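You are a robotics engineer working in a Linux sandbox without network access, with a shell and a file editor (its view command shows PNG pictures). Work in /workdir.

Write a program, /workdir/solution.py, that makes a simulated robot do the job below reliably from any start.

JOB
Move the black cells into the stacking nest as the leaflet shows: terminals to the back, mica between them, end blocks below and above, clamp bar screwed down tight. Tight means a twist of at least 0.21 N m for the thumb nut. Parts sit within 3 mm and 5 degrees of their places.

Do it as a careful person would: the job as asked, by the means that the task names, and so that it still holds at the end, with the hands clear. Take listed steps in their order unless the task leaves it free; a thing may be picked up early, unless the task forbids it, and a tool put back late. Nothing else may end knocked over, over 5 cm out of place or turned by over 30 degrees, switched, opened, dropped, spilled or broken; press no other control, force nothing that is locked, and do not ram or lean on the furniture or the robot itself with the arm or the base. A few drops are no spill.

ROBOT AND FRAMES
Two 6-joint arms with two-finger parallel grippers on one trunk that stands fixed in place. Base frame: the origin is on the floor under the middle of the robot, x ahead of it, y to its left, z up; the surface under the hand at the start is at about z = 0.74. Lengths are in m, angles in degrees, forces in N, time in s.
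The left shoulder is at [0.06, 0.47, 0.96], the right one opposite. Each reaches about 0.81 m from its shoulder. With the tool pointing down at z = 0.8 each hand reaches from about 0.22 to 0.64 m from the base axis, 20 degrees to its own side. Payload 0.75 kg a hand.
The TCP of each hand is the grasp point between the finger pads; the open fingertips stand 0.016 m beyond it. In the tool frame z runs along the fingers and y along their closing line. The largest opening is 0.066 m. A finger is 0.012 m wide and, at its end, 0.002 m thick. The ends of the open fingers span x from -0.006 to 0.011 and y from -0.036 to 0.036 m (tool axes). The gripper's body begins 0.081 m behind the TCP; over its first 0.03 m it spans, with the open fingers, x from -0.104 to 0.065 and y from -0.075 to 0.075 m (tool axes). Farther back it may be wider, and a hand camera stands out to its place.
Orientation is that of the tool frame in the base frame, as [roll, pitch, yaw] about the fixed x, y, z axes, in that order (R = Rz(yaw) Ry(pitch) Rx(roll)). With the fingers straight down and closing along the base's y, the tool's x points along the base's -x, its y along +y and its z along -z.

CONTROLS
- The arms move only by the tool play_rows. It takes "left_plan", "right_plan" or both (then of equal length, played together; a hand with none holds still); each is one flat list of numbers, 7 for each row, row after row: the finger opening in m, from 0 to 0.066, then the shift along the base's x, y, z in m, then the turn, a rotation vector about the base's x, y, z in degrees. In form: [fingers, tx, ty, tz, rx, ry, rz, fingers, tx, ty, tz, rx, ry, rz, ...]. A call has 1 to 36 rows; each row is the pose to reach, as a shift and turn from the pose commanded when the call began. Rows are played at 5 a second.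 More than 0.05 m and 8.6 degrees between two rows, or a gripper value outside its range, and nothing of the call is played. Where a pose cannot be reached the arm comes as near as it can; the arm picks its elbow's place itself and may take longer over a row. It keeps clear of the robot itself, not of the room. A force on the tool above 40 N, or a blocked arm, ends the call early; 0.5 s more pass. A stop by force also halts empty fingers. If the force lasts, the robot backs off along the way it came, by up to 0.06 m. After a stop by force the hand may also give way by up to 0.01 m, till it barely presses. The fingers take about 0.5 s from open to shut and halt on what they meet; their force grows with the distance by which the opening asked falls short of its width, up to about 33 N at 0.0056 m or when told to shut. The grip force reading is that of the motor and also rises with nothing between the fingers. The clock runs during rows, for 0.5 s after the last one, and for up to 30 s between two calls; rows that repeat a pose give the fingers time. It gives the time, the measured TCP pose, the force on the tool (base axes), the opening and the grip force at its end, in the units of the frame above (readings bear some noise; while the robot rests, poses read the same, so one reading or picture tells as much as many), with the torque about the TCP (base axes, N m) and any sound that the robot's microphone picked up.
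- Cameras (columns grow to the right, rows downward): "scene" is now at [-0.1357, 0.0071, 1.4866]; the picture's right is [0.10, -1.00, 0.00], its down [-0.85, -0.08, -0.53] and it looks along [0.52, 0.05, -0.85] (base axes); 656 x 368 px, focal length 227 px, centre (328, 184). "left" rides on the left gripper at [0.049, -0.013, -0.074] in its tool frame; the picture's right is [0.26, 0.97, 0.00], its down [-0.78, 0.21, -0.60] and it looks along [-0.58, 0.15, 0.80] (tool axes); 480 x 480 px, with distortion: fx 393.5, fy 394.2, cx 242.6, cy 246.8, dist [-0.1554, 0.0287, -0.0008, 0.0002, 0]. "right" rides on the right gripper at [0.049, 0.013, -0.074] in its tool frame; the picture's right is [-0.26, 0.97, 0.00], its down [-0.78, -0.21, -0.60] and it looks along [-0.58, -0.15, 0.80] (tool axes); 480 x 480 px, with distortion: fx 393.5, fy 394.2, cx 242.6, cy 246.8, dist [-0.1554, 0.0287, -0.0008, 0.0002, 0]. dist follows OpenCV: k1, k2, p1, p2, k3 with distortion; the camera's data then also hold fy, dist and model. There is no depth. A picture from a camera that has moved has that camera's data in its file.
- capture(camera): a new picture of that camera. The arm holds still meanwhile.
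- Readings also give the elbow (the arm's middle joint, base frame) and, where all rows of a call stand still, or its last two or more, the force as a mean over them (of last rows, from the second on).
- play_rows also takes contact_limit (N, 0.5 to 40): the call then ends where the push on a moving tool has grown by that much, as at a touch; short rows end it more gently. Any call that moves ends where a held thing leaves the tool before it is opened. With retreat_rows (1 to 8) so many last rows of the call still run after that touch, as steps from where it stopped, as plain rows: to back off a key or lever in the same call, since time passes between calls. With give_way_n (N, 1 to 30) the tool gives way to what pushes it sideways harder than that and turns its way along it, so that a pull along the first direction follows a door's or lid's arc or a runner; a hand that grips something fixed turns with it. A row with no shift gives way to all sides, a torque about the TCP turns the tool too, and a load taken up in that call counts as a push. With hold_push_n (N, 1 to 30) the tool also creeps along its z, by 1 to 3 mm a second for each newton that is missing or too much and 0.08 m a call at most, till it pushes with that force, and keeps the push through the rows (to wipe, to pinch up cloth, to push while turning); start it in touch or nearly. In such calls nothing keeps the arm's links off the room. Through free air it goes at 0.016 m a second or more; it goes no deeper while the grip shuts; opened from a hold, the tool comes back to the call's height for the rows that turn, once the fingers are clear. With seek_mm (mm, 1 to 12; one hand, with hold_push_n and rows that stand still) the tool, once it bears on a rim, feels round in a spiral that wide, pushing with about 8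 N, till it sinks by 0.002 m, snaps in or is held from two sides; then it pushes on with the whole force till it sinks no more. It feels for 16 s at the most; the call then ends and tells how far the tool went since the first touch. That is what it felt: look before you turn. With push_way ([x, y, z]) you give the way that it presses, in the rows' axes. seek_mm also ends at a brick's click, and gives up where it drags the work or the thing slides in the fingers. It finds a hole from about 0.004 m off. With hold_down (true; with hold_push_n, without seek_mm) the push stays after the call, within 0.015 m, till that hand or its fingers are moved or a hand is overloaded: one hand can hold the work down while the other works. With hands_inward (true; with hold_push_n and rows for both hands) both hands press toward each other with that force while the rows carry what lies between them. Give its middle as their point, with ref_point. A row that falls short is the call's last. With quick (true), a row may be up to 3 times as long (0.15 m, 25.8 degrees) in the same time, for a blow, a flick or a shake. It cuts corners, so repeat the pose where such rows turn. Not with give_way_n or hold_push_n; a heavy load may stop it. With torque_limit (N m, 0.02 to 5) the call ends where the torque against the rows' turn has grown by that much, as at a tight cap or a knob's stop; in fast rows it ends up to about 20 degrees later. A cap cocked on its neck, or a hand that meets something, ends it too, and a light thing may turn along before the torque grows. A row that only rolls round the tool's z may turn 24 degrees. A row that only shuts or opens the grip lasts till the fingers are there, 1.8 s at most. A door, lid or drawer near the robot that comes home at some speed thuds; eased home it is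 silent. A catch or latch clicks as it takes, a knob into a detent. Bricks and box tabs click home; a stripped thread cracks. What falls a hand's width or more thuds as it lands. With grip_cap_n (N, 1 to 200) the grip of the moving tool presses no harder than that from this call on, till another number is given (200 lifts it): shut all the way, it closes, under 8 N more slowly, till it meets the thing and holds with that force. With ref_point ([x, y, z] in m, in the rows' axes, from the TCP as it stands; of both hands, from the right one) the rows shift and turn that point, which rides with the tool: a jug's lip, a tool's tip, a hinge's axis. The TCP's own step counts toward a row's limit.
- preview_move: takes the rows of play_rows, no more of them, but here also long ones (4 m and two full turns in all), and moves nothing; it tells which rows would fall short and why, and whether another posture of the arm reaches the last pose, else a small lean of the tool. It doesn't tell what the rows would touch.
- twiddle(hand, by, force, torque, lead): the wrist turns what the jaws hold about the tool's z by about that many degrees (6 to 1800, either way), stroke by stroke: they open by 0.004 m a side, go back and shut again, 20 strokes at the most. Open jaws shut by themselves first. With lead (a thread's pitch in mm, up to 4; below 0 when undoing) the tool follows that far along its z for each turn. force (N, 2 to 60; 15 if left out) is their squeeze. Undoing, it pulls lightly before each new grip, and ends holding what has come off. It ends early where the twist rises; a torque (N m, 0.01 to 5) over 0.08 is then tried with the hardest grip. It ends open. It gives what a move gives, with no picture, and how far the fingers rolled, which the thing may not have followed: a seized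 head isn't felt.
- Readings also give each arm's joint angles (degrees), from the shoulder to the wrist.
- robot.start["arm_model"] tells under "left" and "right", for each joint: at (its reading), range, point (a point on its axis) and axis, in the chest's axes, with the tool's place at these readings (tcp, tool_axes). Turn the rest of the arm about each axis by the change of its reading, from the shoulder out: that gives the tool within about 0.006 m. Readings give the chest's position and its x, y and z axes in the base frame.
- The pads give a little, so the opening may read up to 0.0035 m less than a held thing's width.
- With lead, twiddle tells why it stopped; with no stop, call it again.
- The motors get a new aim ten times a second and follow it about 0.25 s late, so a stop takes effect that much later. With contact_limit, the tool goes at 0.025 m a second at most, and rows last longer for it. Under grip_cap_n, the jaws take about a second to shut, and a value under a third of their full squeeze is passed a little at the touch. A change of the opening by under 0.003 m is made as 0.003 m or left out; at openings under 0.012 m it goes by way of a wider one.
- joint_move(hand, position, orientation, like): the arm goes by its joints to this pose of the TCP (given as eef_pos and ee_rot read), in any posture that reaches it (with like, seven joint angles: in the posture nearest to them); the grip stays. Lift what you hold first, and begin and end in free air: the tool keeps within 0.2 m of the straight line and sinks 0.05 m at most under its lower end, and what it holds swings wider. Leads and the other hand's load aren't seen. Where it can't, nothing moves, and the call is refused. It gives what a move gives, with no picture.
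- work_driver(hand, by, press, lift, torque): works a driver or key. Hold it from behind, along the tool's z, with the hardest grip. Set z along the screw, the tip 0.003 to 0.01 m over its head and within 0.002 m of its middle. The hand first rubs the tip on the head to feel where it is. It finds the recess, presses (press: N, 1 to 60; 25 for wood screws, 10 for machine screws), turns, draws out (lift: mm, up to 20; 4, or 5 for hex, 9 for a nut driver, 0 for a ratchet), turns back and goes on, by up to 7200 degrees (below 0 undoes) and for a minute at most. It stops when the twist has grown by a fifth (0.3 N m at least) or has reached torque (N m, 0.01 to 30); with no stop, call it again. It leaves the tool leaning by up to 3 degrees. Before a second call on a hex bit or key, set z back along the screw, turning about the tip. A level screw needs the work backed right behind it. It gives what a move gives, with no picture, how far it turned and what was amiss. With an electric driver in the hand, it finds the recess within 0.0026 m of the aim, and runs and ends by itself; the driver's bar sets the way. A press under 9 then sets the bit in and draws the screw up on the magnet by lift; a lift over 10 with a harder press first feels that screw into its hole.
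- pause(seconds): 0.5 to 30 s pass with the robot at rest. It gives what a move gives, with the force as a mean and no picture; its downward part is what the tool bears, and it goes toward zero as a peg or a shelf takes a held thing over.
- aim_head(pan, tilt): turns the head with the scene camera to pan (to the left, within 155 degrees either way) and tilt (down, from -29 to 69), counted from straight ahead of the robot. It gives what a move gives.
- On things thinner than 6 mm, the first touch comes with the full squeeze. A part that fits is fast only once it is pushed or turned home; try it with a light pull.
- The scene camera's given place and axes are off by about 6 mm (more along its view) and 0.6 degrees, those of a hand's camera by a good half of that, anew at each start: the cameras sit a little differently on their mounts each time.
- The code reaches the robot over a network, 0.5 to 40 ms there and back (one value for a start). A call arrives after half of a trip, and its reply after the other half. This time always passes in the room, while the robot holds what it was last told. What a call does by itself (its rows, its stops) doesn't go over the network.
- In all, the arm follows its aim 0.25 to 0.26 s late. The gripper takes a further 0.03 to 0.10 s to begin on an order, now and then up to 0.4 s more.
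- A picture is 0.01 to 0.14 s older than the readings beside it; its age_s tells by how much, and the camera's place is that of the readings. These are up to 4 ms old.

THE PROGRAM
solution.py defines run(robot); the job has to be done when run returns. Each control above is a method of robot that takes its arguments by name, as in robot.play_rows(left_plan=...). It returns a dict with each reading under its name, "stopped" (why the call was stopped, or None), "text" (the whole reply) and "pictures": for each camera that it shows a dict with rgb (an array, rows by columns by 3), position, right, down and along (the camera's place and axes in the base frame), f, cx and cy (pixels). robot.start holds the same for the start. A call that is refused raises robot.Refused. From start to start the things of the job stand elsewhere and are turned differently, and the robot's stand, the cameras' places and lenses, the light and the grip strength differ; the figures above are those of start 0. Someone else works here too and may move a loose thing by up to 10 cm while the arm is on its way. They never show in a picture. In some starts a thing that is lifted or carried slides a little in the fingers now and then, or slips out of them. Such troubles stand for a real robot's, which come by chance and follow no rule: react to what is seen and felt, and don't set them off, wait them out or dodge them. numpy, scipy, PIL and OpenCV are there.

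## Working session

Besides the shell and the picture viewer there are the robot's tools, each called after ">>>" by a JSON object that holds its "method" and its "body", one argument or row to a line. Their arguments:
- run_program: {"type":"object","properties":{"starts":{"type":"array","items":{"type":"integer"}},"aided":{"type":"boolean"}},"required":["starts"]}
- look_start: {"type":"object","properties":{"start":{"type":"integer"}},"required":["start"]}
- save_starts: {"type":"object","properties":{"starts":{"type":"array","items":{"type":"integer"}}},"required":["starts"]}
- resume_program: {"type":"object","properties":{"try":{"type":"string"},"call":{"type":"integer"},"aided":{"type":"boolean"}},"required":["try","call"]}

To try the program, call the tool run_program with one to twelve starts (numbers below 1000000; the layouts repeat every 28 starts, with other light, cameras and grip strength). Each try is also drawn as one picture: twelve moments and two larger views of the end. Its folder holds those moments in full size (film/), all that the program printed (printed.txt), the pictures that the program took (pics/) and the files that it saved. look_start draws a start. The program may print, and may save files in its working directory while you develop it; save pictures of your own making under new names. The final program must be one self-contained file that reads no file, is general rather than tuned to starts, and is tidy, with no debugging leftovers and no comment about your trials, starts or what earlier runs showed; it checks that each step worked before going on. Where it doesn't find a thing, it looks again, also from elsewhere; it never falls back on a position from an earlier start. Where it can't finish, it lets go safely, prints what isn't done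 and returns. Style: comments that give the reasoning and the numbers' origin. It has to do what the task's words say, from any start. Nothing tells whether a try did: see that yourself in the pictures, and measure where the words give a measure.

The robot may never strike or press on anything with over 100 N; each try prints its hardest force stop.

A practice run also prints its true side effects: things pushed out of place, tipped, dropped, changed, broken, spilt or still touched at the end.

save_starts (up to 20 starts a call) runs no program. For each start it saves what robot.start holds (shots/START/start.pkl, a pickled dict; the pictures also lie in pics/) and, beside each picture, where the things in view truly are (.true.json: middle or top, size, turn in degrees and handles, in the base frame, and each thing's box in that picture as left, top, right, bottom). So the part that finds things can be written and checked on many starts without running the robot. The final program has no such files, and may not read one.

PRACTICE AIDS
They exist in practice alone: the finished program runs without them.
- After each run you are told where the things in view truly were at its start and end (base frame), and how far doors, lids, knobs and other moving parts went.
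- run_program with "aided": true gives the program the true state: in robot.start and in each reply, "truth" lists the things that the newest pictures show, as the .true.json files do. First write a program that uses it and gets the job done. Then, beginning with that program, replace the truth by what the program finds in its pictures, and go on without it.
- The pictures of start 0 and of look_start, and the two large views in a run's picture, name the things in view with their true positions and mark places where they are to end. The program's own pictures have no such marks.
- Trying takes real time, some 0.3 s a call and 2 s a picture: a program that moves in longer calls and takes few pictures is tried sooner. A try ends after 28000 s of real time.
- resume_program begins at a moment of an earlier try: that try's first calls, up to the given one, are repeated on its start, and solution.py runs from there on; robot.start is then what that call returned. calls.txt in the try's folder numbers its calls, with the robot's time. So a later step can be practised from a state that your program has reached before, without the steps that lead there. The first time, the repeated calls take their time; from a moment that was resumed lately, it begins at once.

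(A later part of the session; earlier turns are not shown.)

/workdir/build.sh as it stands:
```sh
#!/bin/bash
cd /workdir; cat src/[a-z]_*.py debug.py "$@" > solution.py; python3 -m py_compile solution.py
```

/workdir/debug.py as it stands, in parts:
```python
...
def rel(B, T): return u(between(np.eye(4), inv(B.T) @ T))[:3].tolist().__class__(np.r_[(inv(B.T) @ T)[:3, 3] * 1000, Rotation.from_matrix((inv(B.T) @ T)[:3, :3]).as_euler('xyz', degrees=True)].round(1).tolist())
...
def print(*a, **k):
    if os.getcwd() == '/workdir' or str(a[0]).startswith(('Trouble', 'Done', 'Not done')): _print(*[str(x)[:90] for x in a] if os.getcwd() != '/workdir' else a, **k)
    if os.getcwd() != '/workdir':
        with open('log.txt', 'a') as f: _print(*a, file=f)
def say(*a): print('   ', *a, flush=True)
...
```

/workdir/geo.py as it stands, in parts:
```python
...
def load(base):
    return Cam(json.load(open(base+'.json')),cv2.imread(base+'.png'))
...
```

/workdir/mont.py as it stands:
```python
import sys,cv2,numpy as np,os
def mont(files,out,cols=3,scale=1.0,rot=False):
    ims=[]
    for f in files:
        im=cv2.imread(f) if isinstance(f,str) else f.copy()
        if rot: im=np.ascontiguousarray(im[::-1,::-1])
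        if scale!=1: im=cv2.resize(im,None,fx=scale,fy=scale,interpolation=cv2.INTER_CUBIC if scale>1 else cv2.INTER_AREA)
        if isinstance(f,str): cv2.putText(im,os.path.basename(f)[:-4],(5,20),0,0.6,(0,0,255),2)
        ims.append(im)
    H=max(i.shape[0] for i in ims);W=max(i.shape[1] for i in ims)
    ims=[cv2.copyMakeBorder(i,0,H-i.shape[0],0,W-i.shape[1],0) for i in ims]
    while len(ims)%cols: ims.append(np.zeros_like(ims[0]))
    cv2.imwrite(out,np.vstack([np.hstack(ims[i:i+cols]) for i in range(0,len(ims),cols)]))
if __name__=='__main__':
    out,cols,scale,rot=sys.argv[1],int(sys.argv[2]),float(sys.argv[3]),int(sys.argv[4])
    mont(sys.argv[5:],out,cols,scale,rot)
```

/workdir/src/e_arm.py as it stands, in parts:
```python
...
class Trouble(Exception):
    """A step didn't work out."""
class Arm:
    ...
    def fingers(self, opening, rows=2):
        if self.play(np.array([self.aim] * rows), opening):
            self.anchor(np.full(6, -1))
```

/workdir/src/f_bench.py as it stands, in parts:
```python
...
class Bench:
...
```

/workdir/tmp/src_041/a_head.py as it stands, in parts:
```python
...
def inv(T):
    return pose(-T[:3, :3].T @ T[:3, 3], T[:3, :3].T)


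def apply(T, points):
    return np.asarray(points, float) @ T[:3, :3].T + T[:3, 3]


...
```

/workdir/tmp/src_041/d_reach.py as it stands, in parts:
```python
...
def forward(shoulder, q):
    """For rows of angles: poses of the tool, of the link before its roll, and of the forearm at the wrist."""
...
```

```bash
cd /workdir && for r in runs/03[4-9]_* runs/041_*; do grep -n -B3 -A1 "held thing left the tool; the" $r/log.txt | grep -E "held lean|Trouble|stroke" | sed "s|^|${r:5} |" | cut -c1-170; done | head -80
```

```text
039_start110 1168-    stroke 12 5 F[13.3, -6.6, -0.1] T[0.16, 0.05, 0.46]  [ 6.9  0.5 -0.2] 10 30
039_start110 1172-    stroke 13 4 F[-5.5, 3.5, -1.5] T[-0.08, -0.06, 0.0]  [ 7.6 21.   2. ] 10 30
039_start110 1175-    stroke 14 3 F[12.9, -4.3, -3.1] T[0.04, -0.29, 0.36]  [ 9.   1.9 -0. ] 10 30
039_start110 1179-    stroke 15 2 F[-5.0, 4.3, -0.4] T[-0.02, -0.07, 0.01]  [11.1 18.6  1.4] 10 30
039_start110 1193-    stroke 19 4 F[17.1, -6.4, -6.5] T[-0.01, -0.1, 0.25]  [12.8  5.7  0.4] 10 30
039_start110 1197-    stroke 20 3 F[-5.0, 3.4, -0.7] T[-0.05, -0.11, 0.0]  [13.2 18.   0.6] 10 30
039_start66 452:Trouble: stopped while lifting the cell: stopped in row 6 (left hand): the held thing left the tool; the commanded pose is now the measured one
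039_start87 395:Trouble: stopped while lifting the cell: stopped in row 6 (left hand): the held thing left the tool; the commanded pose is now the measured one
039_start87 427-    held lean-15.7 tilt1.5 yaw-179.5 x0.2 al1.4 d-2.9 at [78.6, 379.3, 57.9, 0.7, -2.1, 179.2] 0.0522
039_start87 430:Trouble: the left arm was stopped on its way: stopped in row 5 (left hand): the held thing left the tool; the commanded pose is now the measured one
039_start87 813-    held lean49.0 tilt6.0 yaw-178.5 x-0.5 al-61.7 d0.6 at [226.0, -191.6, 36.5, -1.0, -0.1, -25.7] 0.0525
039_start87 817:Trouble: the right arm was stopped on its way: stopped in row 7 (right hand): the held thing left the tool; the commanded pose is now the measured one
039_start87 1115:Trouble: the right arm was stopped on its way: stopped in row 14 (right hand): the held thing left the tool; the commanded pose is now the measured one
039_start97 142-    held lean8.3 tilt-0.3 yaw-0.2 x-0.2 al-29.7 d-4.1 at [-93.7, 381.7, 53.0, 0.2, -0.1, 0.3] 0.051
039_start97 145:Trouble: the left arm was stopped on its way: stopped in row 8 (left hand): the held thing left the tool; the commanded pose is now the measured one
039_start97 332-    held lean0.5 tilt1.9 yaw0.0 x-0.7 al-0.1 d-4.2 at [83.1, 207.5, 53.0, -0.3, -2.4, 0.1] 0.0516
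039_start97 336:Trouble: the left arm was stopped on its way: stopped in row 10 (left hand): the held thing left the tool; the commanded pose is now the measured one
041_start141 421-    held lean-32.0 tilt0.9 yaw-0.3 x-0.1 al-35.8 d-0.5 at [107.7, -215.7, 45.1, 1.0, -1.4, 0.4] 0.0515
041_start141 424:Trouble: the right arm was stopped on its way: stopped in row 4 (right hand): the held thing left the tool; the commanded pose is now the measured one
041_start141 550-    stroke 19 3 F[-24.1, 15.9, 8.9] T[0.3, 0.24, 0.11]  [-10.1   6.1  -1.8] 10 22
041_start141 554-    stroke 20 2 F[4.4, -4.3, -0.3] T[0.11, 0.09, 0.02]  [-6.6 -4.7  5. ] 9 22
041_start143 379-    held lean-18.0 tilt1.0 yaw-179.9 x0.1 al-0.2 d-2.7 at [81.6, 381.4, 54.3, 0.3, -4.1, -179.9] 0.0523
041_start143 383:Trouble: the left arm was stopped on its way: stopped in row 11 (left hand): the held thing left the tool; the commanded pose is now the measured one
041_start143 464-    held lean20.9 tilt-0.6 yaw0.1 x-0.4 al-5.9 d-5.8 at [-8.3, 207.0, 53.2, -0.6, 0.8, -179.8] 0.0515
041_start143 467:Trouble: the left arm was stopped on its way: stopped in row 6 (left hand): the held thing left the tool; the commanded pose is now the measured one
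041_start143 543-    held lean17.7 tilt-2.0 yaw0.2 x-0.1 al3.3 d-0.8 at [-109.4, -2.4, 37.0, 0.1, -0.3, -0.0] 0.0234
041_start143 546:Trouble: the left arm was stopped on its way: stopped in row 5 (left hand): the held thing left the tool; the commanded pose is now the measured one
041_start143 827-    stroke 19 0 F[19.7, 18.7, -1.6] T[0.16, 0.12, 0.03]  [-1.1 -4.4  1.1] 6 22
041_start143 831-    stroke 20 5 F[4.2, 3.5, -1.0] T[-0.07, 0.03, 0.02]  [-22.5 -22.1  -0.2] 10 22
041_start143 835-    stroke 21 4 F[4.2, 4.9, 0.2] T[-0.09, 0.07, -0.01]  [-22.  -23.3   4.8] 9 22
041_start143 839-    stroke 22 3 F[3.5, 3.5, -1.4] T[-0.08, 0.05, -0.01]  [-17.6 -30.2  -2. ] 10 22
041_start143 843-    stroke 23 2 F[4.9, 3.8, -0.4] T[-0.05, 0.09, 0.02]  [-19.3 -26.8  -2.8] 9 22
041_start143 874-    stroke 0 0 F[1.8, 0.8, -0.8] T[0.07, 0.21, 0.17]  [-0.7 -4.   0.4] 4 22
041_start143 878-    stroke 1 5 F[4.4, 3.7, -0.2] T[-0.05, 0.07, 0.0]  [-18.9 -27.3  -0.1] 10 22
041_start143 915-    stroke 2 4 F[-8.0, -7.7, 4.1] T[-0.11, 0.24, 0.14]  [-7.7 -7.1 -0.2] 10 22
041_start143 919-    stroke 3 3 F[4.8, 4.3, -1.0] T[-0.1, 0.05, 0.04]  [-7.  -6.2  3.3] 4 22
041_start152 320-    held lean-13.0 tilt-1.8 yaw179.7 x0.1 al11.9 d1.4 at [-139.8, -212.1, 46.1, 12.1, -1.8, 0.8] 0.052
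041_start152 323:Trouble: the left arm was stopped on its way: stopped in row 1 (left hand): the held thing left the tool; the commanded pose is now the measured one
041_start154 582-    held lean-17.1 tilt0.6 yaw-0.0 x-0.0 al-0.5 d0.4 at [-110.6, -3.6, 45.5, -1.9, -1.1, -78.0] 0.0289
041_start154 586:Trouble: the left arm was stopped on its way: stopped in row 15 (left hand): the held thing left the tool; the commanded pose is now the measured one
041_start160 534-    stroke 15 3 F[9.8, -1.7, -2.2] T[0.03, -0.11, 0.26]  [12.3  9.   0.4] 10 30
041_start160 538-    stroke 16 2 F[-1.4, 1.0, -0.2] T[-0.01, -0.07, 0.02]  [17.4 11.6  2.4] 10 30
041_start164 186-    held lean12.0 tilt-0.0 yaw179.3 x-0.0 al-22.4 d-3.7 at [-1.7, 1.6, 172.0, 8.0, -13.6, -1.8] 0.0508
041_start164 188-    held lean12.0 tilt-0.0 yaw179.3 x-0.0 al-22.4 d-3.7 at [-1.5, 1.5, 172.2, 8.0, -13.6, -1.8] 0.0508grep: runs/034_start57/log.txt: No such file or directory
grep: runs/035_start57/log.txt: No such file or directory
grep: runs/036_start57/log.txt: No such file or directory
grep: runs/037_start58/log.txt: No such file or directory
grep: runs/037_start60/log.txt: No such file or directory
grep: runs/037_start63/log.txt: No such file or directory
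grep: runs/037_start65/log.txt: No such file or directory
grep: runs/037_start67/log.txt: No such file or directory
grep: runs/037_start75/log.txt: No such file or directory
grep: runs/037_start76/log.txt: No such file or directory
grep: runs/037_start85/log.txt: No such file or directory
grep: runs/038_start61/log.txt: No such file or directory
grep: runs/038_start64/log.txt: No such file or directory
grep: runs/038_start72/log.txt: No such file or directory
grep: runs/038_start74/log.txt: No such file or directory
grep: runs/038_start77/log.txt: No such file or directory
grep: runs/038_start78/log.txt: No such file or directory
grep: runs/038_start80/log.txt: No such file or directory
grep: runs/038_start81/log.txt: No such file or directory
grep: runs/038_start83/log.txt: No such file or directory
grep: runs/038_start86/log.txt: No such file or directory
```

```bash
cd /workdir && grep CHECKPOINT runs/041_start148/log.txt | head -20 && cat > ex37.py <<'EOF'
RESUME='/workdir/runs/041_start148/ck%d.pkl' % 13
def STOP(B): return sum(p.placed for p in B.parts) >= 7 or max(a.reply['t'] for a in B.arms) > 1500
Bench.__init__ = lambda s, r: None
_lah, _dropped = look_at_held, set()
def look_at_held(bench, arm, unsure=False):
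    n = sum(p.placed for p in bench.parts)
    p = apply(inv(bench.T), (arm.tool @ arm.held.T)[:3, 3])
    if abs(p[0]) < 0.02 and p[2] > 0.15 and n not in _dropped:
        _dropped.add(n); say('INJECT', n, arm.held.kind, rel(bench, arm.tool @ arm.held.T))
        arm.fingers(0.066, 3); arm.fingers(0.0, 3)
        raise Trouble('injected')
    return _lah(bench, arm, unsure)
EOF
```

```text
CHECKPOINT 0 call 18 t=46.2,48.5 cpu=12
CHECKPOINT 1 call 65 t=148.3,105.1 cpu=40
CHECKPOINT 2 call 94 t=202.6,105.1 cpu=58
CHECKPOINT 3 call 139 t=323.8,283.6 cpu=105
CHECKPOINT 4 call 161 t=367.1,283.6 cpu=115
CHECKPOINT 5 call 202 t=470.9,438.0 cpu=152
CHECKPOINT 6 call 224 t=509.8,438.0 cpu=160
CHECKPOINT 7 call 245 t=525.2,555.4 cpu=173
CHECKPOINT 8 call 267 t=596.8,564.9 cpu=182
CHECKPOINT 9 call 292 t=610.2,650.2 cpu=196
CHECKPOINT 10 call 313 t=693.7,659.8 cpu=204
CHECKPOINT 11 call 337 t=704.4,739.0 cpu=217
CHECKPOINT 12 call 359 t=781.5,748.2 cpu=224
CHECKPOINT 13 call 389 t=793.2,830.9 cpu=237
CHECKPOINT 14 call 416 t=877.0,837.4 cpu=247
CHECKPOINT 15 call 435 t=907.8,837.4 cpu=254
CHECKPOINT 15 call 541 t=1181.1,837.4 cpu=258
CHECKPOINT 16 call 576 t=1187.4,1225.6 cpu=265
CHECKPOINT 16 call 692 t=1187.4,1554.1 cpu=272
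```

```bash
cd /workdir && sed -i 's/% 13/% 18/; s/>= 7 or/>= 16 or/; s/> 1500/> 2600/' ex37.py && ./build.sh ex37.py
```

```text
(no output)
```

>>> {"method": "resume_program", "body": {
  "try": "041_start148",
  "call": 18
}}

```text
start 148: the program ran to its end; ended at 2564 s after 1086 calls; force stops 8, the hardest at 52 N; side effects: none; picture: runs/043_start148/film.png
truly, at the start (base frame, m): end block middle [0.346, -0.159, 0.756], turned -87.0 degrees; black cell middle [0.385, 0.257, 0.763], turned -90.0 degrees; mica strip middle [0.338, -0.337, 0.751], turned -90.0 degrees; black cell middle [0.471, 0.257, 0.763], turned 90.0 degrees; mica strip middle [0.421, -0.166, 0.751], turned -89.0 degrees; black cell middle [0.565, 0.257, 0.763], turned -90.0 degrees; mica strip middle [0.424, -0.33, 0.751], turned -91.0 degrees; black cell middle [0.385, 0.43, 0.763], turned -90.0 degrees; mica strip middle [0.519, -0.163, 0.751], turned -85.0 degrees; black cell middle [0.475, 0.43, 0.763], turned -90.0 degrees; mica strip middle [0.501, -0.329, 0.751], turned -93.0 degrees; black cell middle [0.561, 0.43, 0.763], turned 90.0 degrees; end block middle [0.651, -0.161, 0.751], turned -92.0 degrees; clamp bar middle [0.373, 0.05, 0.746], turned -90.0 degrees; thumb nut middle [0.305, 0.136, 0.749], turned -105.0 degrees; thumb nut middle [0.317, 0.026, 0.749], turned -77.0 degrees
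truly, at the end (base frame, m): end block middle [0.431, 0.032, 0.768], turned 166.0 degrees; black cell middle [0.481, 0.049, 0.811], turned -94.0 degrees; mica strip middle [0.338, -0.337, 0.751], turned -90.0 degrees; black cell middle [0.471, 0.257, 0.763], turned 90.0 degrees; mica strip middle [0.421, -0.166, 0.751], turned -89.0 degrees; black cell middle [0.385, 0.259, 0.763], turned -89.0 degrees; mica strip middle [0.424, -0.33, 0.751], turned -91.0 degrees; black cell middle [0.385, 0.43, 0.763], turned -90.0 degrees; mica strip middle [0.519, -0.163, 0.751], turned -85.0 degrees; black cell middle [0.475, 0.43, 0.763], turned -90.0 degrees; mica strip middle [0.501, -0.329, 0.751], turned -93.0 degrees; black cell middle [0.561, 0.43, 0.763], turned 90.0 degrees; end block middle [0.481, 0.05, 0.78], turned 90.0 degrees; clamp bar middle [0.373, 0.05, 0.746], turned -90.0 degrees; thumb nut middle [0.305, 0.136, 0.749], turned -105.0 degrees; thumb nut middle [0.317, 0.026, 0.749], turned -77.0 degrees
Trouble: injected
Trouble: a block isn't where it was
Trouble: a block isn't where it was
Trouble: the fingers didn't get the block
Trouble: injected
Trouble: the cell didn't get to its seat
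Trouble: a cell isn't where it was
Trouble: a cell isn't where it was
Trouble: a cell isn't where it was
Trouble: a cell isn't where it was
Trouble: a cell isn't where it was
Trouble: a cell isn't where it was
Trouble: a cell isn't where it was
Trouble: a cell isn't where it was
Trouble: a cell isn't where it was
Trouble: a cell isn't where it was
Trouble: a cell isn't where it was
Trouble: a cell isn't where it was
Trouble: a cell isn't where it was
Trouble: a cell isn't where it was
Trouble: a cell isn't where it was
Trouble: a cell isn't where it was
Trouble: a cell isn't where it was
Trouble: a cell isn't where it was
Trouble: a cell isn't where it was
Not done: the nuts aren't both tight. A cell isn't in place. A mica isn't in place. A bloc
```

```bash
cd /workdir && grep -v -E "^\s+(head|candidate|fit) " runs/043_start148/log.txt | cut -c1-190 | head -150
```

```text
CHECKPOINT 0 call 18 t=48.5,48.5 cpu=0
  look0 c20 right fix 68/86 d=[-1.6 -2.6  1.3  0.2  0.2 -0.2] | 146/157 d=[ 1.2  0.5 -1.3  0.2  0.1  0.2]
    take block right lean-6.0 tilt0.0 yaw-0.0 x0.0 al0.0 d-4.0 off [ 1.6  2.6 33.8  0.6  0.1  0.2]
  look1 c22 right fix 56/85 d=[ 0.2  0.2  0.2  0.1 -0.  -0. ] | 161/170 d=[ 0.   0.   0.2 -0.2  0.2  0. ]
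    take block right lean-6.0 tilt0.0 yaw0.0 x0.0 al0.0 d-4.0 off [ 0.8  0.5 20.6  0.4  0.6  0.3]
    at grip [ 1.8  0.3  0.9  0.1 -0.2  0.2] touch False F[-1.5, -1.7, 2.0] T[-0.07, 0.05, 0.03] 
    opening 0.0515 32.9
  look2 c26 right fix 17/27 d=[ 0.  -0.1 -0.1  0.  -0.  -0. ] | 184/201 d=[-0.4  0.1  0.3  0.2  0.3  0.1]
    held lean-5.8 tilt-0.2 yaw0.1 x-0.1 al1.8 d-2.8 at [-131.3, -210.4, 48.2, 0.2, 0.2, 2.7] 0.0515
    to seat inf [0. 0. 0. 0. 0.] fall 0
    lay block [-107.4, -0.4, 17.8, 0.0, 0.0, 0.1] [4.7]
  look3 c28 right fix 103/139 d=[-1.5 -1.2 -0.2 -0.3  0.1 -0.1] | 160/183 d=[-0.   0.   0.1 -0.   0.   0. ]
    held lean-5.8 tilt-0.2 yaw0.1 x-0.1 al1.8 d-2.7 at [-110.2, -2.6, 45.2, -0.8, -0.1, 0.1] 0.0515
  look4 c32 right fix 112/174 d=[ 0.8  1.6  0.9  0.4 -0.1 -0.1] | 212/216 d=[ 0.  -0.  -0.3  0.1  0.   0. ]
    held lean-5.8 tilt-0.2 yaw0.2 x-0.1 al1.8 d-3.0 at [-106.5, 0.4, 28.3, 0.2, -0.0, 0.1] 0.0515
      lower [ 1.6  2.3  2.6  0.8 -0.3 -0.3] F[0.5, 1.2, -0.8] T[-0.09, 0.01, 0.01] 
      lower [-0.8 -1.4 -0.6 -0.3  0.4 -0.3] F[-4.1, -7.4, 0.5] T[0.12, -0.03, 0.02] 
    laid [-108.3, -1.8, 17.2, -0.3, 0.4, -0.2] F[-4.1, -7.4, 0.5] T[0.12, -0.03, 0.02] 
  look5 c37 right fix 137/233 d=[-0.1  0.1  0.9  0.1 -0.   0. ] | 189/196 d=[ 0.2  0.2 -0.4  0.8  0.4  0. ]
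    rests [-108.1, -1.6, 17.2, 1.1, 0.1, -0.2] 0.94
  look6 c41 left fix 154/192 d=[0.3 0.3 0.1 0.  0.1 0.2] | 118/125 d=[ 0.1  1.   0.1 -1.   0.2  0.3]
    take block left lean30.0 tilt0.0 yaw180.0 x-0.0 al48.0 d-4.0 off [ 1.  10.4 31.1  7.5  0.1  0. ]
  look7 c43 left fix 138/180 d=[-0.3  0.2 -0.1  0.   0.1 -0. ] | 124/130 d=[-0.1  0.4 -0.2  0.1  0.  -0.1]
    take block left lean30.0 tilt0.0 yaw180.0 x0.0 al48.0 d-4.0 off [ 0.4  0.5 19.8  0.   0.2  0.1]
    at grip [ 0.6 -0.6  0.1  0.   0.1  0.1] touch False F[-3.4, 5.8, 2.2] T[0.06, 0.07, 0.03] 
    opening 0.0515 32.9
  look8 c47 left fix 56/60 d=[ 0.   0.2  0.2 -0.  -0.  -0. ] | 123/128 d=[-0.6  1.1  1.9  0.6 -0.8 -0.1]
    held lean29.0 tilt-0.6 yaw-179.8 x0.9 al45.0 d-3.4 at [-108.6, 2.1, 48.7, 0.2, -0.9, -0.1] 0.0515
    to seat 0.4 [  0.   0.   0.   0. 180.] fall 1
    INJECT 0 block [0.8, 1.3, 168.0, -0.2, -0.0, -179.8]
Trouble: injected
  look9 c55 scene fix 399/494 d=[-3.1  0.4  6.2  0.  -0.4 -0. ]
  look10 c57 left fix 95/124 d=[ 0.9  0.7 -1.8  0.1 -0.3 -0.1] | 141/174 d=[ 0.6  0.5 -0.6  0.5  1.2  0.1]
  look11 c59 left fix 165/197 d=[ 0.7  0.6 -0.2  0.  -0.1  0. ] | 127/129 d=[-0.1  2.2 -0.5  0.2  1.6 -0.1]
  look12 c61 left fix 436/491 d=[ 0.3 -0.3  0.6  0.1  0.1 -0. ] | 124/135 d=[ 0.1 -2.2 -0.3 -0.1  1.1 -0.3]
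  look13 c63 left fix 559/657 d=[-0.5  0.3  0.8  0.2  0.1  0. ] | 28/28 d=[ 0.1 -0.5 -1.1 -4.1  3.4 -0.8]
  look14 c65 left fix 554/646 d=[ 0.2 -0.3  0.   0.  -0.  -0. ] | 5/5 d=[-3.1  4.6 -0.2  0.2 -0.1  0.5]
  look15 c68 right fix 149/182 d=[-0.3  0.4 -0.1  0.3  0.   0.1] | 86/86 d=[ 3.   2.1 -1.   0.   2.8  1.2]
  look16 c70 right fix 382/505 d=[-0.2  0.3  0.  -0.3 -0.1 -0.1] | 93/94 d=[-0.2 -0.7 -0.4  0.3  0.6  0.2]
    missing []
CHECKPOINT 0 call 70 t=160.0,166.9 cpu=28
  look17 c73 left fix 534/615 d=[ 0.2 -0.2 -0.   0.   0.  -0. ] | 2/2 d=[-0.   0.5 -0.   0.   0.   0.1]
  look18 c76 right fix 635/758 d=[ 0.4  0.5  0.5 -0.   0.2  0. ] | 5/6 d=[-1.9  0.2 -0.1 -0.   0.  -0. ]
  look19 c79 left fix 493/543 d=[-0.6 -0.2  0.1  0.2 -0.1  0.3] | 8/18 d=[-0.1 -0.5  0.8 -0.3 -0.  -0. ]
Trouble: a block isn't where it was
  look20 c83 scene fix 415/501 d=[-3.4 -1.5  5.9  0.1 -0.4  0.1]
  look21 c85 left fix 100/129 d=[ 0.5  0.1 -1.7 -0.  -0.1 -0.1] | 140/175 d=[ 0.4 -0.2 -0.8  0.7  0.6  0.1]
  look22 c87 left fix 198/222 d=[ 0.5  0.4 -0.5  0.  -0.1 -0.1] | 128/130 d=[-0.4 -0.1 -0.8  0.3  1.5  0.1]
  look23 c89 left fix 439/490 d=[ 0.1  0.2  0.9  0.   0.1 -0. ] | 125/136 d=[ 0.5 -0.7 -0.5 -0.1  1.1 -0. ]
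  look24 c91 left fix 558/648 d=[-0.4  0.1  0.3  0.1  0.1  0. ] | 27/28 d=[ 0.6 -0.6 -1.8 -1.9 -0.8  0.3]
  look25 c93 left fix 551/629 d=[-0.1 -0.2  0.5  0.1  0.  -0. ] | 3/3 d=[-0.   0.5 -0.   0.   0.   0.2]
  look26 c96 right fix 658/776 d=[ 0.1  0.   0.1 -0.   0.  -0. ] | 5/5 d=[-0.2 -0.  -0.  -0.   0.   0.2]
  look27 c98 right fix 386/515 d=[-0.1 -0.  -0.7 -0.1 -0.1  0. ] | 96/96 d=[ 0.1 -0.  -0.3  0.5  0.5  0.1]
    missing []
CHECKPOINT 0 call 98 t=236.6,245.3 cpu=42
  look28 c101 left fix 544/628 d=[-0.  -0.1  0.  -0.  -0.   0. ] | 3/3 d=[-0.   0.5 -0.   0.  -0.  -0.3]
  look29 c104 right fix 664/775 d=[-0.2  0.3  0.7  0.   0.2  0. ] | 4/5 d=[ 0.1  0.   0.   0.  -0.  -0.1]
  look30 c107 left fix 494/559 d=[-0.3 -0.1 -0.   0.1 -0.1  0.2] | 6/12 d=[-0.   0.2 -0.2  0.1 -0.  -0. ]
Trouble: a block isn't where it was
  look31 c111 scene fix 419/502 d=[-2.7 -1.   6.   0.  -0.4  0.1]
  look32 c113 left fix 118/134 d=[ 0.1  0.1 -1.2 -0.  -0.1 -0.2] | 142/174 d=[ 0.2  0.  -0.8  0.6 -0.  -0.2]
  look33 c115 left fix 191/221 d=[ 0.3  0.3 -0.7  0.  -0.1 -0. ] | 128/130 d=[-0.6 -0.3 -0.7  0.2  1.6  0. ]
  look34 c117 left fix 433/489 d=[0.3 0.1 0.8 0.  0.1 0. ] | 122/134 d=[ 0.2 -0.6 -0.5 -0.1  1.   0.1]
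  look35 c119 left fix 549/642 d=[-0.7  0.2  0.3  0.1  0.1  0. ] | 21/28 d=[-0.6  1.7  0.1 -0.2  0.2  0.1]
  look36 c121 left fix 530/611 d=[-0.1  0.1  0.5  0.   0.  -0. ] | 3/3 d=[-0.   0.4 -0.   0.   0.   0.1]
  look37 c124 right fix 665/780 d=[-0.1 -0.1 -0.1 -0.   0.   0. ] | 2/2 d=[ 0.3  0.   0.   0.  -0.  -0.3]
    not confirmed block [-5.1, 4.9, 28.0, 0.0, -0.0, -179.8]
  look38 c126 right fix 380/505 d=[ 0.2 -0.1 -0.7 -0.1 -0.1 -0.1] | 95/95 d=[-0.   0.1 -0.3  0.3  0.5 -0. ]
  look39 c128 scene fix 417/502 d=[-3.  -1.3  6.1  0.1 -0.4  0.1]
  look40 c130 left fix 297/305 d=[-0.1 -0.3 -0.1  0.  -0.1  0. ]
  look41 c133 right fix 0/0 d=[-0.2  0.1 -0.3  0.   0.1 -0. ] | 7/13 d=[ 0.3 -0.1  0.  -0.3 -0.   2.2]
    not confirmed block [355.0, -487.0, 6.7, -1.5, -0.1, 174.1]
  look42 c136 left fix 105/123 d=[-0.1  0.6  0.4 -0.  -0.1 -0. ]
  look43 c138 left fix 0/0 d=[ 0.5  0.6  0.6  0.1 -0.2  0.1] | 19/35 d=[-1.4 -2.1 -0.1 -0.2 -0.1 -2.1]
    missing []
CHECKPOINT 0 call 138 t=356.3,349.8 cpu=61
  look44 c141 right fix 52/78 d=[ 0.4  1.5  2.5 -0.2 -0.2  0.2] | 125/133 d=[ 0.7  2.6 -0.8  0.   0.9  0.8]
    take block right lean45.0 tilt0.0 yaw-20.0 x-1.9 al60.0 d-0.0 off [ 1.4  2.  32.7  1.   2.   0.6]
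  look45 c145 right fix 47/80 d=[ 0.2 -0.  -0.2  0.  -0.   0.1] | 116/128 d=[-0.1  0.1  0.3 -0.2 -0.1 -0.1]
    take block right lean45.0 tilt0.0 yaw-20.0 x-2.0 al60.0 d-0.6 off [ 1.2  2.5 18.6  0.2  0.1  0. ]
    at grip [ 2.4 -0.1  1.5  0.2 -1.2  0.5] touch True F[5.5, 2.0, 6.1] T[-0.02, -0.4, 0.0] 
    opening 0.0 25.9
Trouble: the fingers didn't get the block
  look46 c154 scene fix 421/498 d=[-3.  -1.8  6.3  0.1 -0.4  0.1]
  look47 c156 left fix 101/132 d=[ 0.1 -0.5 -1.4 -0.1 -0.  -0. ] | 142/174 d=[-0.2 -0.8 -0.6  0.4  0.4 -0. ]
  look48 c158 left fix 179/211 d=[ 0.4  0.3 -0.5  0.  -0.1 -0. ] | 129/131 d=[-0.4 -0.2 -0.7  0.1  1.6  0.1]
  look49 c160 left fix 0/0 d=[ 0.4  0.1  0.8  0.  -0.1  0. ] | 18/33 d=[ 0.  -0.7 -0.1  0.2 -0.  -0.8]
  look50 c162 left fix 456/504 d=[ 0.1  0.   0.2  0.1  0.2 -0. ] | 124/136 d=[ 0.4 -0.6 -0.4 -0.1  1.1 -0. ]
  look51 c164 left fix 575/701 d=[-0.6  0.2 -0.1  0.   0.1 -0. ] | 131/155 d=[ 0.8 -0.2 -0.9 -0.5 -3.7 -0.1]
  look52 c166 left fix 574/679 d=[-0.2  0.2 -0.1  0.  -0.1  0. ] | 24/24 d=[ 1.5 -1.1 -1.5 -5.6 -5.   0. ]
  look53 c169 right fix 67/72 d=[-0.4  0.1  0.1  0.1 -0.  -0. ] | 93/93 d=[ 4.8  0.7 -1.7 -1.4  1.7 -1.1]
  look54 c171 right fix 246/338 d=[-0.1  0.3 -0.9 -0.1  0.   0. ] | 90/90 d=[-0.2  0.  -0.3  0.3  1.1  0.5]
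  look55 c173 right fix 140/190 d=[ 0.9 -0.1 -0.2 -0.1  0.  -0.1] | 95/97 d=[-1.3  0.5 -0.4 -0.   0.6 -0.9]
    missing []
CHECKPOINT 0 call 173 t=415.5,425.7 cpu=71
  look56 c175 right fix 72/113 d=[-0.2  0.9 -0.4  0.2 -0.1  0.1] | 136/147 d=[-4.4 -2.4 -1.   0.1 -1.5  0.1]
    take block right lean-33.0 tilt0.0 yaw180.0 x-0.0 al23.9 d-1.1 off [24.9 17.2 31.4  0.   1.6  0.3]
  look57 c177 right fix 28/31 d=[ 0.4  0.3  0.7 -0.1 -0.2  0.2] | 156/198 d=[-0.6 -0.1 -0.   1.3  0.1 -0.5]
    take block right lean-33.0 tilt0.0 yaw180.0 x0.0 al23.9 d-1.0 off [ 1.4  0.8 20.7  1.7  0.2  0.5]
  look58 c179 right fix 25/30 d=[-0.1  0.2  0.1 -0.   0.   0. ] | 177/200 d=[-0.2 -0.  -0.1  0.6 -0.1 -0. ]
    take block right lean-33.0 tilt0.0 yaw180.0 x0.1 al23.8 d-0.4 off [ 0.6  0.1 18.6  0.7  0.   0.1]
    at grip [ 0.4 -0.2  1.7  0.   0.2 -0.2] touch True F[-6.6, -2.3, 8.2] T[-0.24, -0.04, -0.18] 
    opening 0.0517 33.4
  look59 c186 right fix 35/37 d=[-0.1  0.  -0.   0.   0.  -0. ] | 206/217 d=[ 2.3 -0.8  0.9  0.4 -2.3 -1.8]
    held lean-35.6 tilt0.7 yaw178.2 x-0.0 al24.8 d-0.2 at [222.4, -203.6, 32.9, 0.7, -0.0, 124.8] 0.0517
    to seat inf [0. 0. 0. 0. 0.] fall 0
    lay block [-140.0, -195.0, 16.0, -0.0, 0.0, -0.0] [9.9]
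  look60 c189 right fix 21/30 d=[ 0.2 -0.4 -0.   0.  -0.2 -0.3] | 184/206 d=[-0.3  0.   0.1 -0.1 -0.  -0. ]
    held lean-35.7 tilt0.7 yaw178.3 x-0.0 al24.6 d0.1 at [-140.4, -195.3, 44.0, -0.0, -0.2, -0.6] 0.0517
      lower [-0.8  1.  -0.4  0.   0.3 -0.1] F[-2.5, -6.1, 0.3] T[0.0, 0.04, -0.01] 
    laid [-140.9, -194.0, 15.6, 0.0, 0.3, -0.1] F[-2.5, -6.1, 0.3] T[0.0, 0.04, -0.01] 
  look61 c193 right fix 36/57 d=[ 0.1 -0.5  0.3 -0.1  0.2  0.1] | 178/192 d=[ 0.7 -0.7 -1.7  0.9 -0.4 -0.2]
    rests [-140.2, -194.8, 14.3, 0.9, -0.5, -0.3] 0.9
  look62 c198 left fix 36/55 d=[-0.6  0.4  1.1 -0.   0.2 -0. ] | 145/146 d=[ 0.1  0.9 -1.7 -0.1  0.2  0. ]
    take block left lean-18.0 tilt0.0 yaw180.0 x-0.0 al36.0 d-2.6 off [ 1.5  1.1 32.4  1.   0.5  0.1]
  look63 c202 left fix 33/51 d=[ 0.2  0.5 -0.2  0.1 -0.1 -0.1] | 153/154 d=[-0.1  0.2 -0.3  0.1  0.3 -0. ]
    take block left lean-18.0 tilt0.0 yaw180.0 x-0.0 al36.0 d-2.2 off [ 0.3  0.5 20.5  0.1  0.5  0.1]
    at grip [ 0.3 -0.9  0.6 -0.3 -0.1 -0. ] touch True F[-4.0, 5.7, 2.3] T[-0.1, -0.08, 0.04] 
    opening 0.0515 33.3
  look64 c207 left fix 17/32 d=[-0.2  0.1 -0.2  0.   0.  -0. ] | 161/173 d=[ 1.1  0.1 -0.6  0.7 -0.5  0.3]
    held lean-18.8 tilt-0.8 yaw-179.9 x-0.0 al36.2 d-2.9 at [-140.9, -191.4, 43.2, 1.3, 0.0, -0.7] 0.0515
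    to seat inf [0. 0. 0. 0. 0.] fall 0
    lay block [-185.0, 300.0, 13.0, 0.0, 0.0, 180.0] [7.1]
  look65 c210 left fix 43/61 d=[ 1.1 -0.7 -0.4 -0.1 -0.2  0.5] | 116/180 d=[ 0.8  0.4 -1.9  0.   1.7  0.3]
    held lean-17.1 tilt-0.9 yaw-179.6 x0.1 al36.4 d-3.9 at [-183.1, 298.2, 43.6, -1.1, 0.4, -179.7] 0.0515
  look66 c213 left fix 38/56 d=[-0.2 -0.  -0.5 -0.   0.   0.1] | 126/180 d=[-2.3 -0.7  0.9 -1.2  1.5 -1.5]
    held lean-15.6 tilt1.6 yaw178.9 x0.0 al34.6 d-1.5 at [-186.4, 297.7, 23.2, -1.3, 2.5, -178.3] 0.0515
  look67 c217 left fix 40/53 d=[ 0.2  0.  -0.2 -0.  -0.   0.1] | 126/180 d=[ 0.1 -0.  -0.  -0.  -0.   0. ]
    held lean-15.6 tilt1.6 yaw178.9 x-0.0 al34.7 d-1.5 at [-185.4, 299.7, 25.1, 0.1, -0.0, -179.9] 0.0515
      lower [ 2.5 -1.1  0.7 -0.7 -0.2 -0. ] F[-0.5, 0.8, -0.4] T[-0.01, 0.07, 0.02] 
    laid [-182.5, 298.7, 13.2, 0.7, 0.1, 180.0] F[-0.5, 0.8, -0.4] T[-0.01, 0.07, 0.02] 
  look68 c221 left fix 63/115 d=[-0.7 -0.4  0.9  0.   0.1  0.2] | 149/159 d=[-1.1  1.1 -1.1  0.  -0.1  0.7]
    rests [-183.6, 299.8, 4.9, -0.0, 0.1, -179.3] 0.91
  look69 c224 left fix 65/80 d=[ 0.6 -0.6  0.6 -0.1 -0.1 -0.2] | 123/124 d=[ 1.2 -0.7 -0.7 -0.4 -0.4 -0.9]
    take block left lean9.0 tilt0.0 yaw0.0 x-0.1 al-35.9 d4.4 off [ 1.4  0.8 31.6  0.3  0.1  0.2]
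  look70 c226 left fix 64/86 d=[-0.  -0.1  0.   0.   0.   0. ] | 133/136 d=[-0.1  0.3 -0.1 -0.1 -0.1 -0.2]
    take block left lean9.0 tilt0.0 yaw0.0 x-0.1 al-35.9 d4.5 off [ 0.5  0.1 20.1  0.2  0.3  0.2]
    at grip [ 1.5 -0.3 -0.7 -0.2 -0.3  0.1] touch True F[-0.7, -0.7, 5.1] T[0.04, -0.04, 0.03] 
    opening 0.0515 32.8
  look71 c230 left fix 17/24 d=[ 0.3 -0.1  0.1 -0.  -0.  -0. ] | 149/153 d=[-1.2  1.7  2.  -0.4 -0.4  1.2]
    held lean8.4 tilt0.6 yaw1.1 x-1.0 al-34.0 d5.6 at [-180.7, 300.0, 38.1, 0.3, 0.5, 179.0] 0.0515
    to seat 1.8 [  0. -16.   0.  -8.   0.] fall 11
  look72 c233 left fix 92/100 d=[-0.4  0.8  0.4  0.1  0.1 -0. ] | 132/140 d=[ 1.2 -1.  -2.  -0.1  0.3 -0.1]
    held lean8.7 tilt0.6 yaw1.0 x-0.1 al-35.4 d4.0 at [-2.7, 0.6, 192.7, -15.3, -0.0, -0.2] 0.0515
  look73 c235 left fix 103/112 d=[ 0.1 -0.  -0.1  0.  -0.  -0. ] | 132/141 d=[ 0. -0. -0.  0. -0. -0.]
    held lean8.7 tilt0.6 yaw1.0 x-0.1 al-35.5 d4.0 at [-0.9, -2.1, 180.5, -15.8, 0.1, 0.3] 0.0515
      lower [ 0.5  1.6 -2.6  0.2  0.1  0.1] F[-4.5, 3.8, -2.5] T[-0.11, -0.04, 0.01] 
      lower [ 0.2  1.2 -1.5  0.3  0.  -0. ] F[-6.6, 5.4, -2.0] T[-0.15, -0.05, -0.02] 
  look74 c238 left fix 270/295 d=[-0.6 -0.4 -0.7 -0.1  0.   0. ] | 114/121 d=[ 0.1 -0.  -0.  -0.   0.1  0. ]
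    held lean8.8 tilt0.7 yaw1.0 x-0.1 al-35.6 d4.0 at [-0.7, -0.3, 125.7, -12.4, -0.0, 0.0] 0.0515
```

View /workdir/runs/043_start148/film.png

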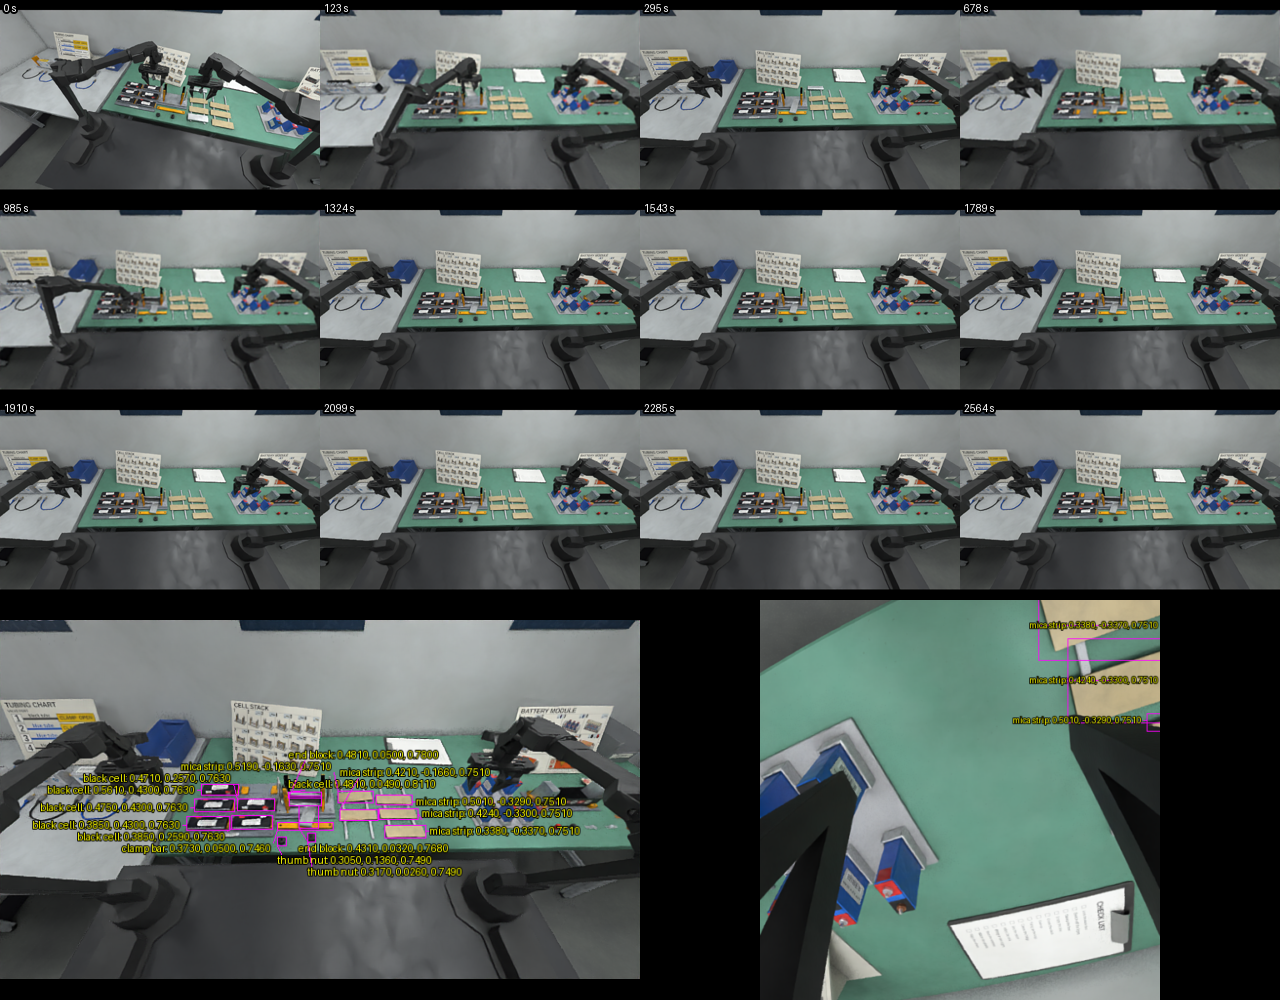

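```bash
cd /workdir && cat > t18.py <<'EOF'
from dev import *
for run in sorted(glob.glob('runs/0[234]*_start*')):
    if not os.path.exists(run+'/log.pkl'): continue
    try: L,S,Bf=pickle.load(open(run+'/log.pkl','rb'))
    except Exception as e: continue
    if not Bf: continue
    T=pickle.loads(Bf[-1][1])['T']
    dist=0; t0=None
    for i,l in enumerate(L):
        sh=np.array([0.06,0.47*(1 if l['arm']=='left' else -1),0.96])
        a=forward(sh,l['start'])[0][0][:3,3]; b=forward(sh,l['q'])[0][0][:3,3]
        if not l.get('held'): dist=0; t0=l['t']; continue
        dist+=np.linalg.norm(a-b)
        if l['stopped'] and 'left the tool' in l['stopped']:
            print(run[5:],l['held'],'at',((b-T[:3,3])*1000).round(),'from',((a-T[:3,3])*1000).round(),'dist',round(dist*1000),'t',round(l['t']-(t0 or 0),1))
EOF
python3 t18.py
```

```text
022_start45 cell at [ -4. 166.  68.] from [-70.  33. 183.] dist 769 t 73.2
022_start45 cell at [-34. -16. 191.] from [-18. -35. 207.] dist 508 t 43.2
030_start57 cell at [-96. 210.  68.] from [-96. 210.  31.] dist 37 t 3.3
030_start57 nut at [  2. 109. 216.] from [  1. 107. 180.] dist 36 t 3.0
030_start57 nut at [  2. 109. 217.] from [  1. 108. 179.] dist 38 t 3.0
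030_start57 nut at [  2. 109. 215.] from [  1. 107. 179.] dist 36 t 3.1
030_start57 nut at [  2. 108. 216.] from [  1. 107. 180.] dist 36 t 3.2
030_start57 nut at [  2. 111. 214.] from [  1. 109. 179.] dist 35 t 3.1
030_start57 nut at [  1. 110. 210.] from [  1. 108. 180.] dist 29 t 2.9
030_start57 nut at [  3. 109. 214.] from [  1. 108. 181.] dist 33 t 3.0
030_start57 nut at [  2. 112. 215.] from [  0. 109. 179.] dist 37 t 3.0
030_start57 nut at [  3. 108. 214.] from [  1. 106. 179.] dist 35 t 3.0
030_start57 nut at [  2. 111. 217.] from [  1. 108. 180.] dist 36 t 3.0
030_start57 nut at [ -0. 111. 215.] from [  0. 110. 178.] dist 37 t 2.9
030_start57 nut at [  0. 106. 216.] from [  1. 107. 182.] dist 34 t 2.9
030_start79 cell at [-108.  200.   69.] from [-109.  197.   30.] dist 40 t 3.4
030_start79 cell at [-113.  201.   71.] from [-113.  200.   32.] dist 39 t 3.8
037_start58 cell at [ 90. 374. 172.] from [ 89. 373.  62.] dist 141 t 5.6
037_start58 bar at [-104.    4.  112.] from [-107.    3.   51.] dist 95 t 5.1
037_start58 bar at [-90. 198.  73.] from [-90. 200.  36.] dist 37 t 3.0
037_start63 mica at [  29. -206.   54.] from [  30. -206.   19.] dist 35 t 3.7
037_start63 cell at [-27. 219.  68.] from [-28. 219.  33.] dist 35 t 3.1
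037_start75 mica at [-140. -179.   66.] from [-139. -178.   29.] dist 37 t 3.7
037_start75 bar at [-113.   -9.   62.] from [-106.   -8.   26.] dist 36 t 3.1
038_start80 cell at [-23. 380.  65.] from [-21. 380.  30.] dist 35 t 3.7
038_start80 mica at [ -80. -216.  131.] from [ -80. -217.   45.] dist 119 t 5.9
038_start81 block at [-116. -187.   61.] from [-120. -189.   27.] dist 34 t 3.5
038_start83 mica at [ -66. -110.  243.] from [-145. -225.   50.] dist 270 t 9.2
039_start66 cell at [ 81. 221.  58.] from [ 84. 220.  26.] dist 32 t 3.1
039_start87 cell at [ 81. 355.  72.] from [ 78. 356.  32.] dist 40 t 3.6
039_start87 cell at [ 78. 355. 150.] from [ 76. 354.  71.] dist 116 t 5.4
039_start87 block at [ 189. -275.  173.] from [ 194. -275.   54.] dist 148 t 6.6
039_start87 nut at [-124.  -59.  200.] from [  -6. -112.  202.] dist 517 t 57.6
039_start97 mica at [-108.  347.  215.] from [-110.  344.   64.] dist 187 t 6.1
039_start97 cell at [ 58. 147. 225.] from [ 67. 190.  65.] dist 198 t 8.9
041_start141 block at [ 102. -277.  130.] from [ 101. -276.   59.] dist 101 t 4.9
041_start143 cell at [ 82. 359. 266.] from [ 80. 372.  68.] dist 231 t 6.9
041_start143 cell at [-11. 207. 185.] from [-11. 207.  65.] dist 152 t 5.7
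041_start143 bar at [-119.    2.  128.] from [-119.    2.   52.] dist 109 t 5.5
041_start152 mica at [-148. -197.   67.] from [-148. -197.   67.] dist 39 t 4.2
041_start154 nut at [-99.   4. 245.] from [-111.  -12.   61.] dist 222 t 7.2
041_start164 mica at [  1. -13. 141.] from [ -3. -12. 177.] dist 500 t 20.4
```

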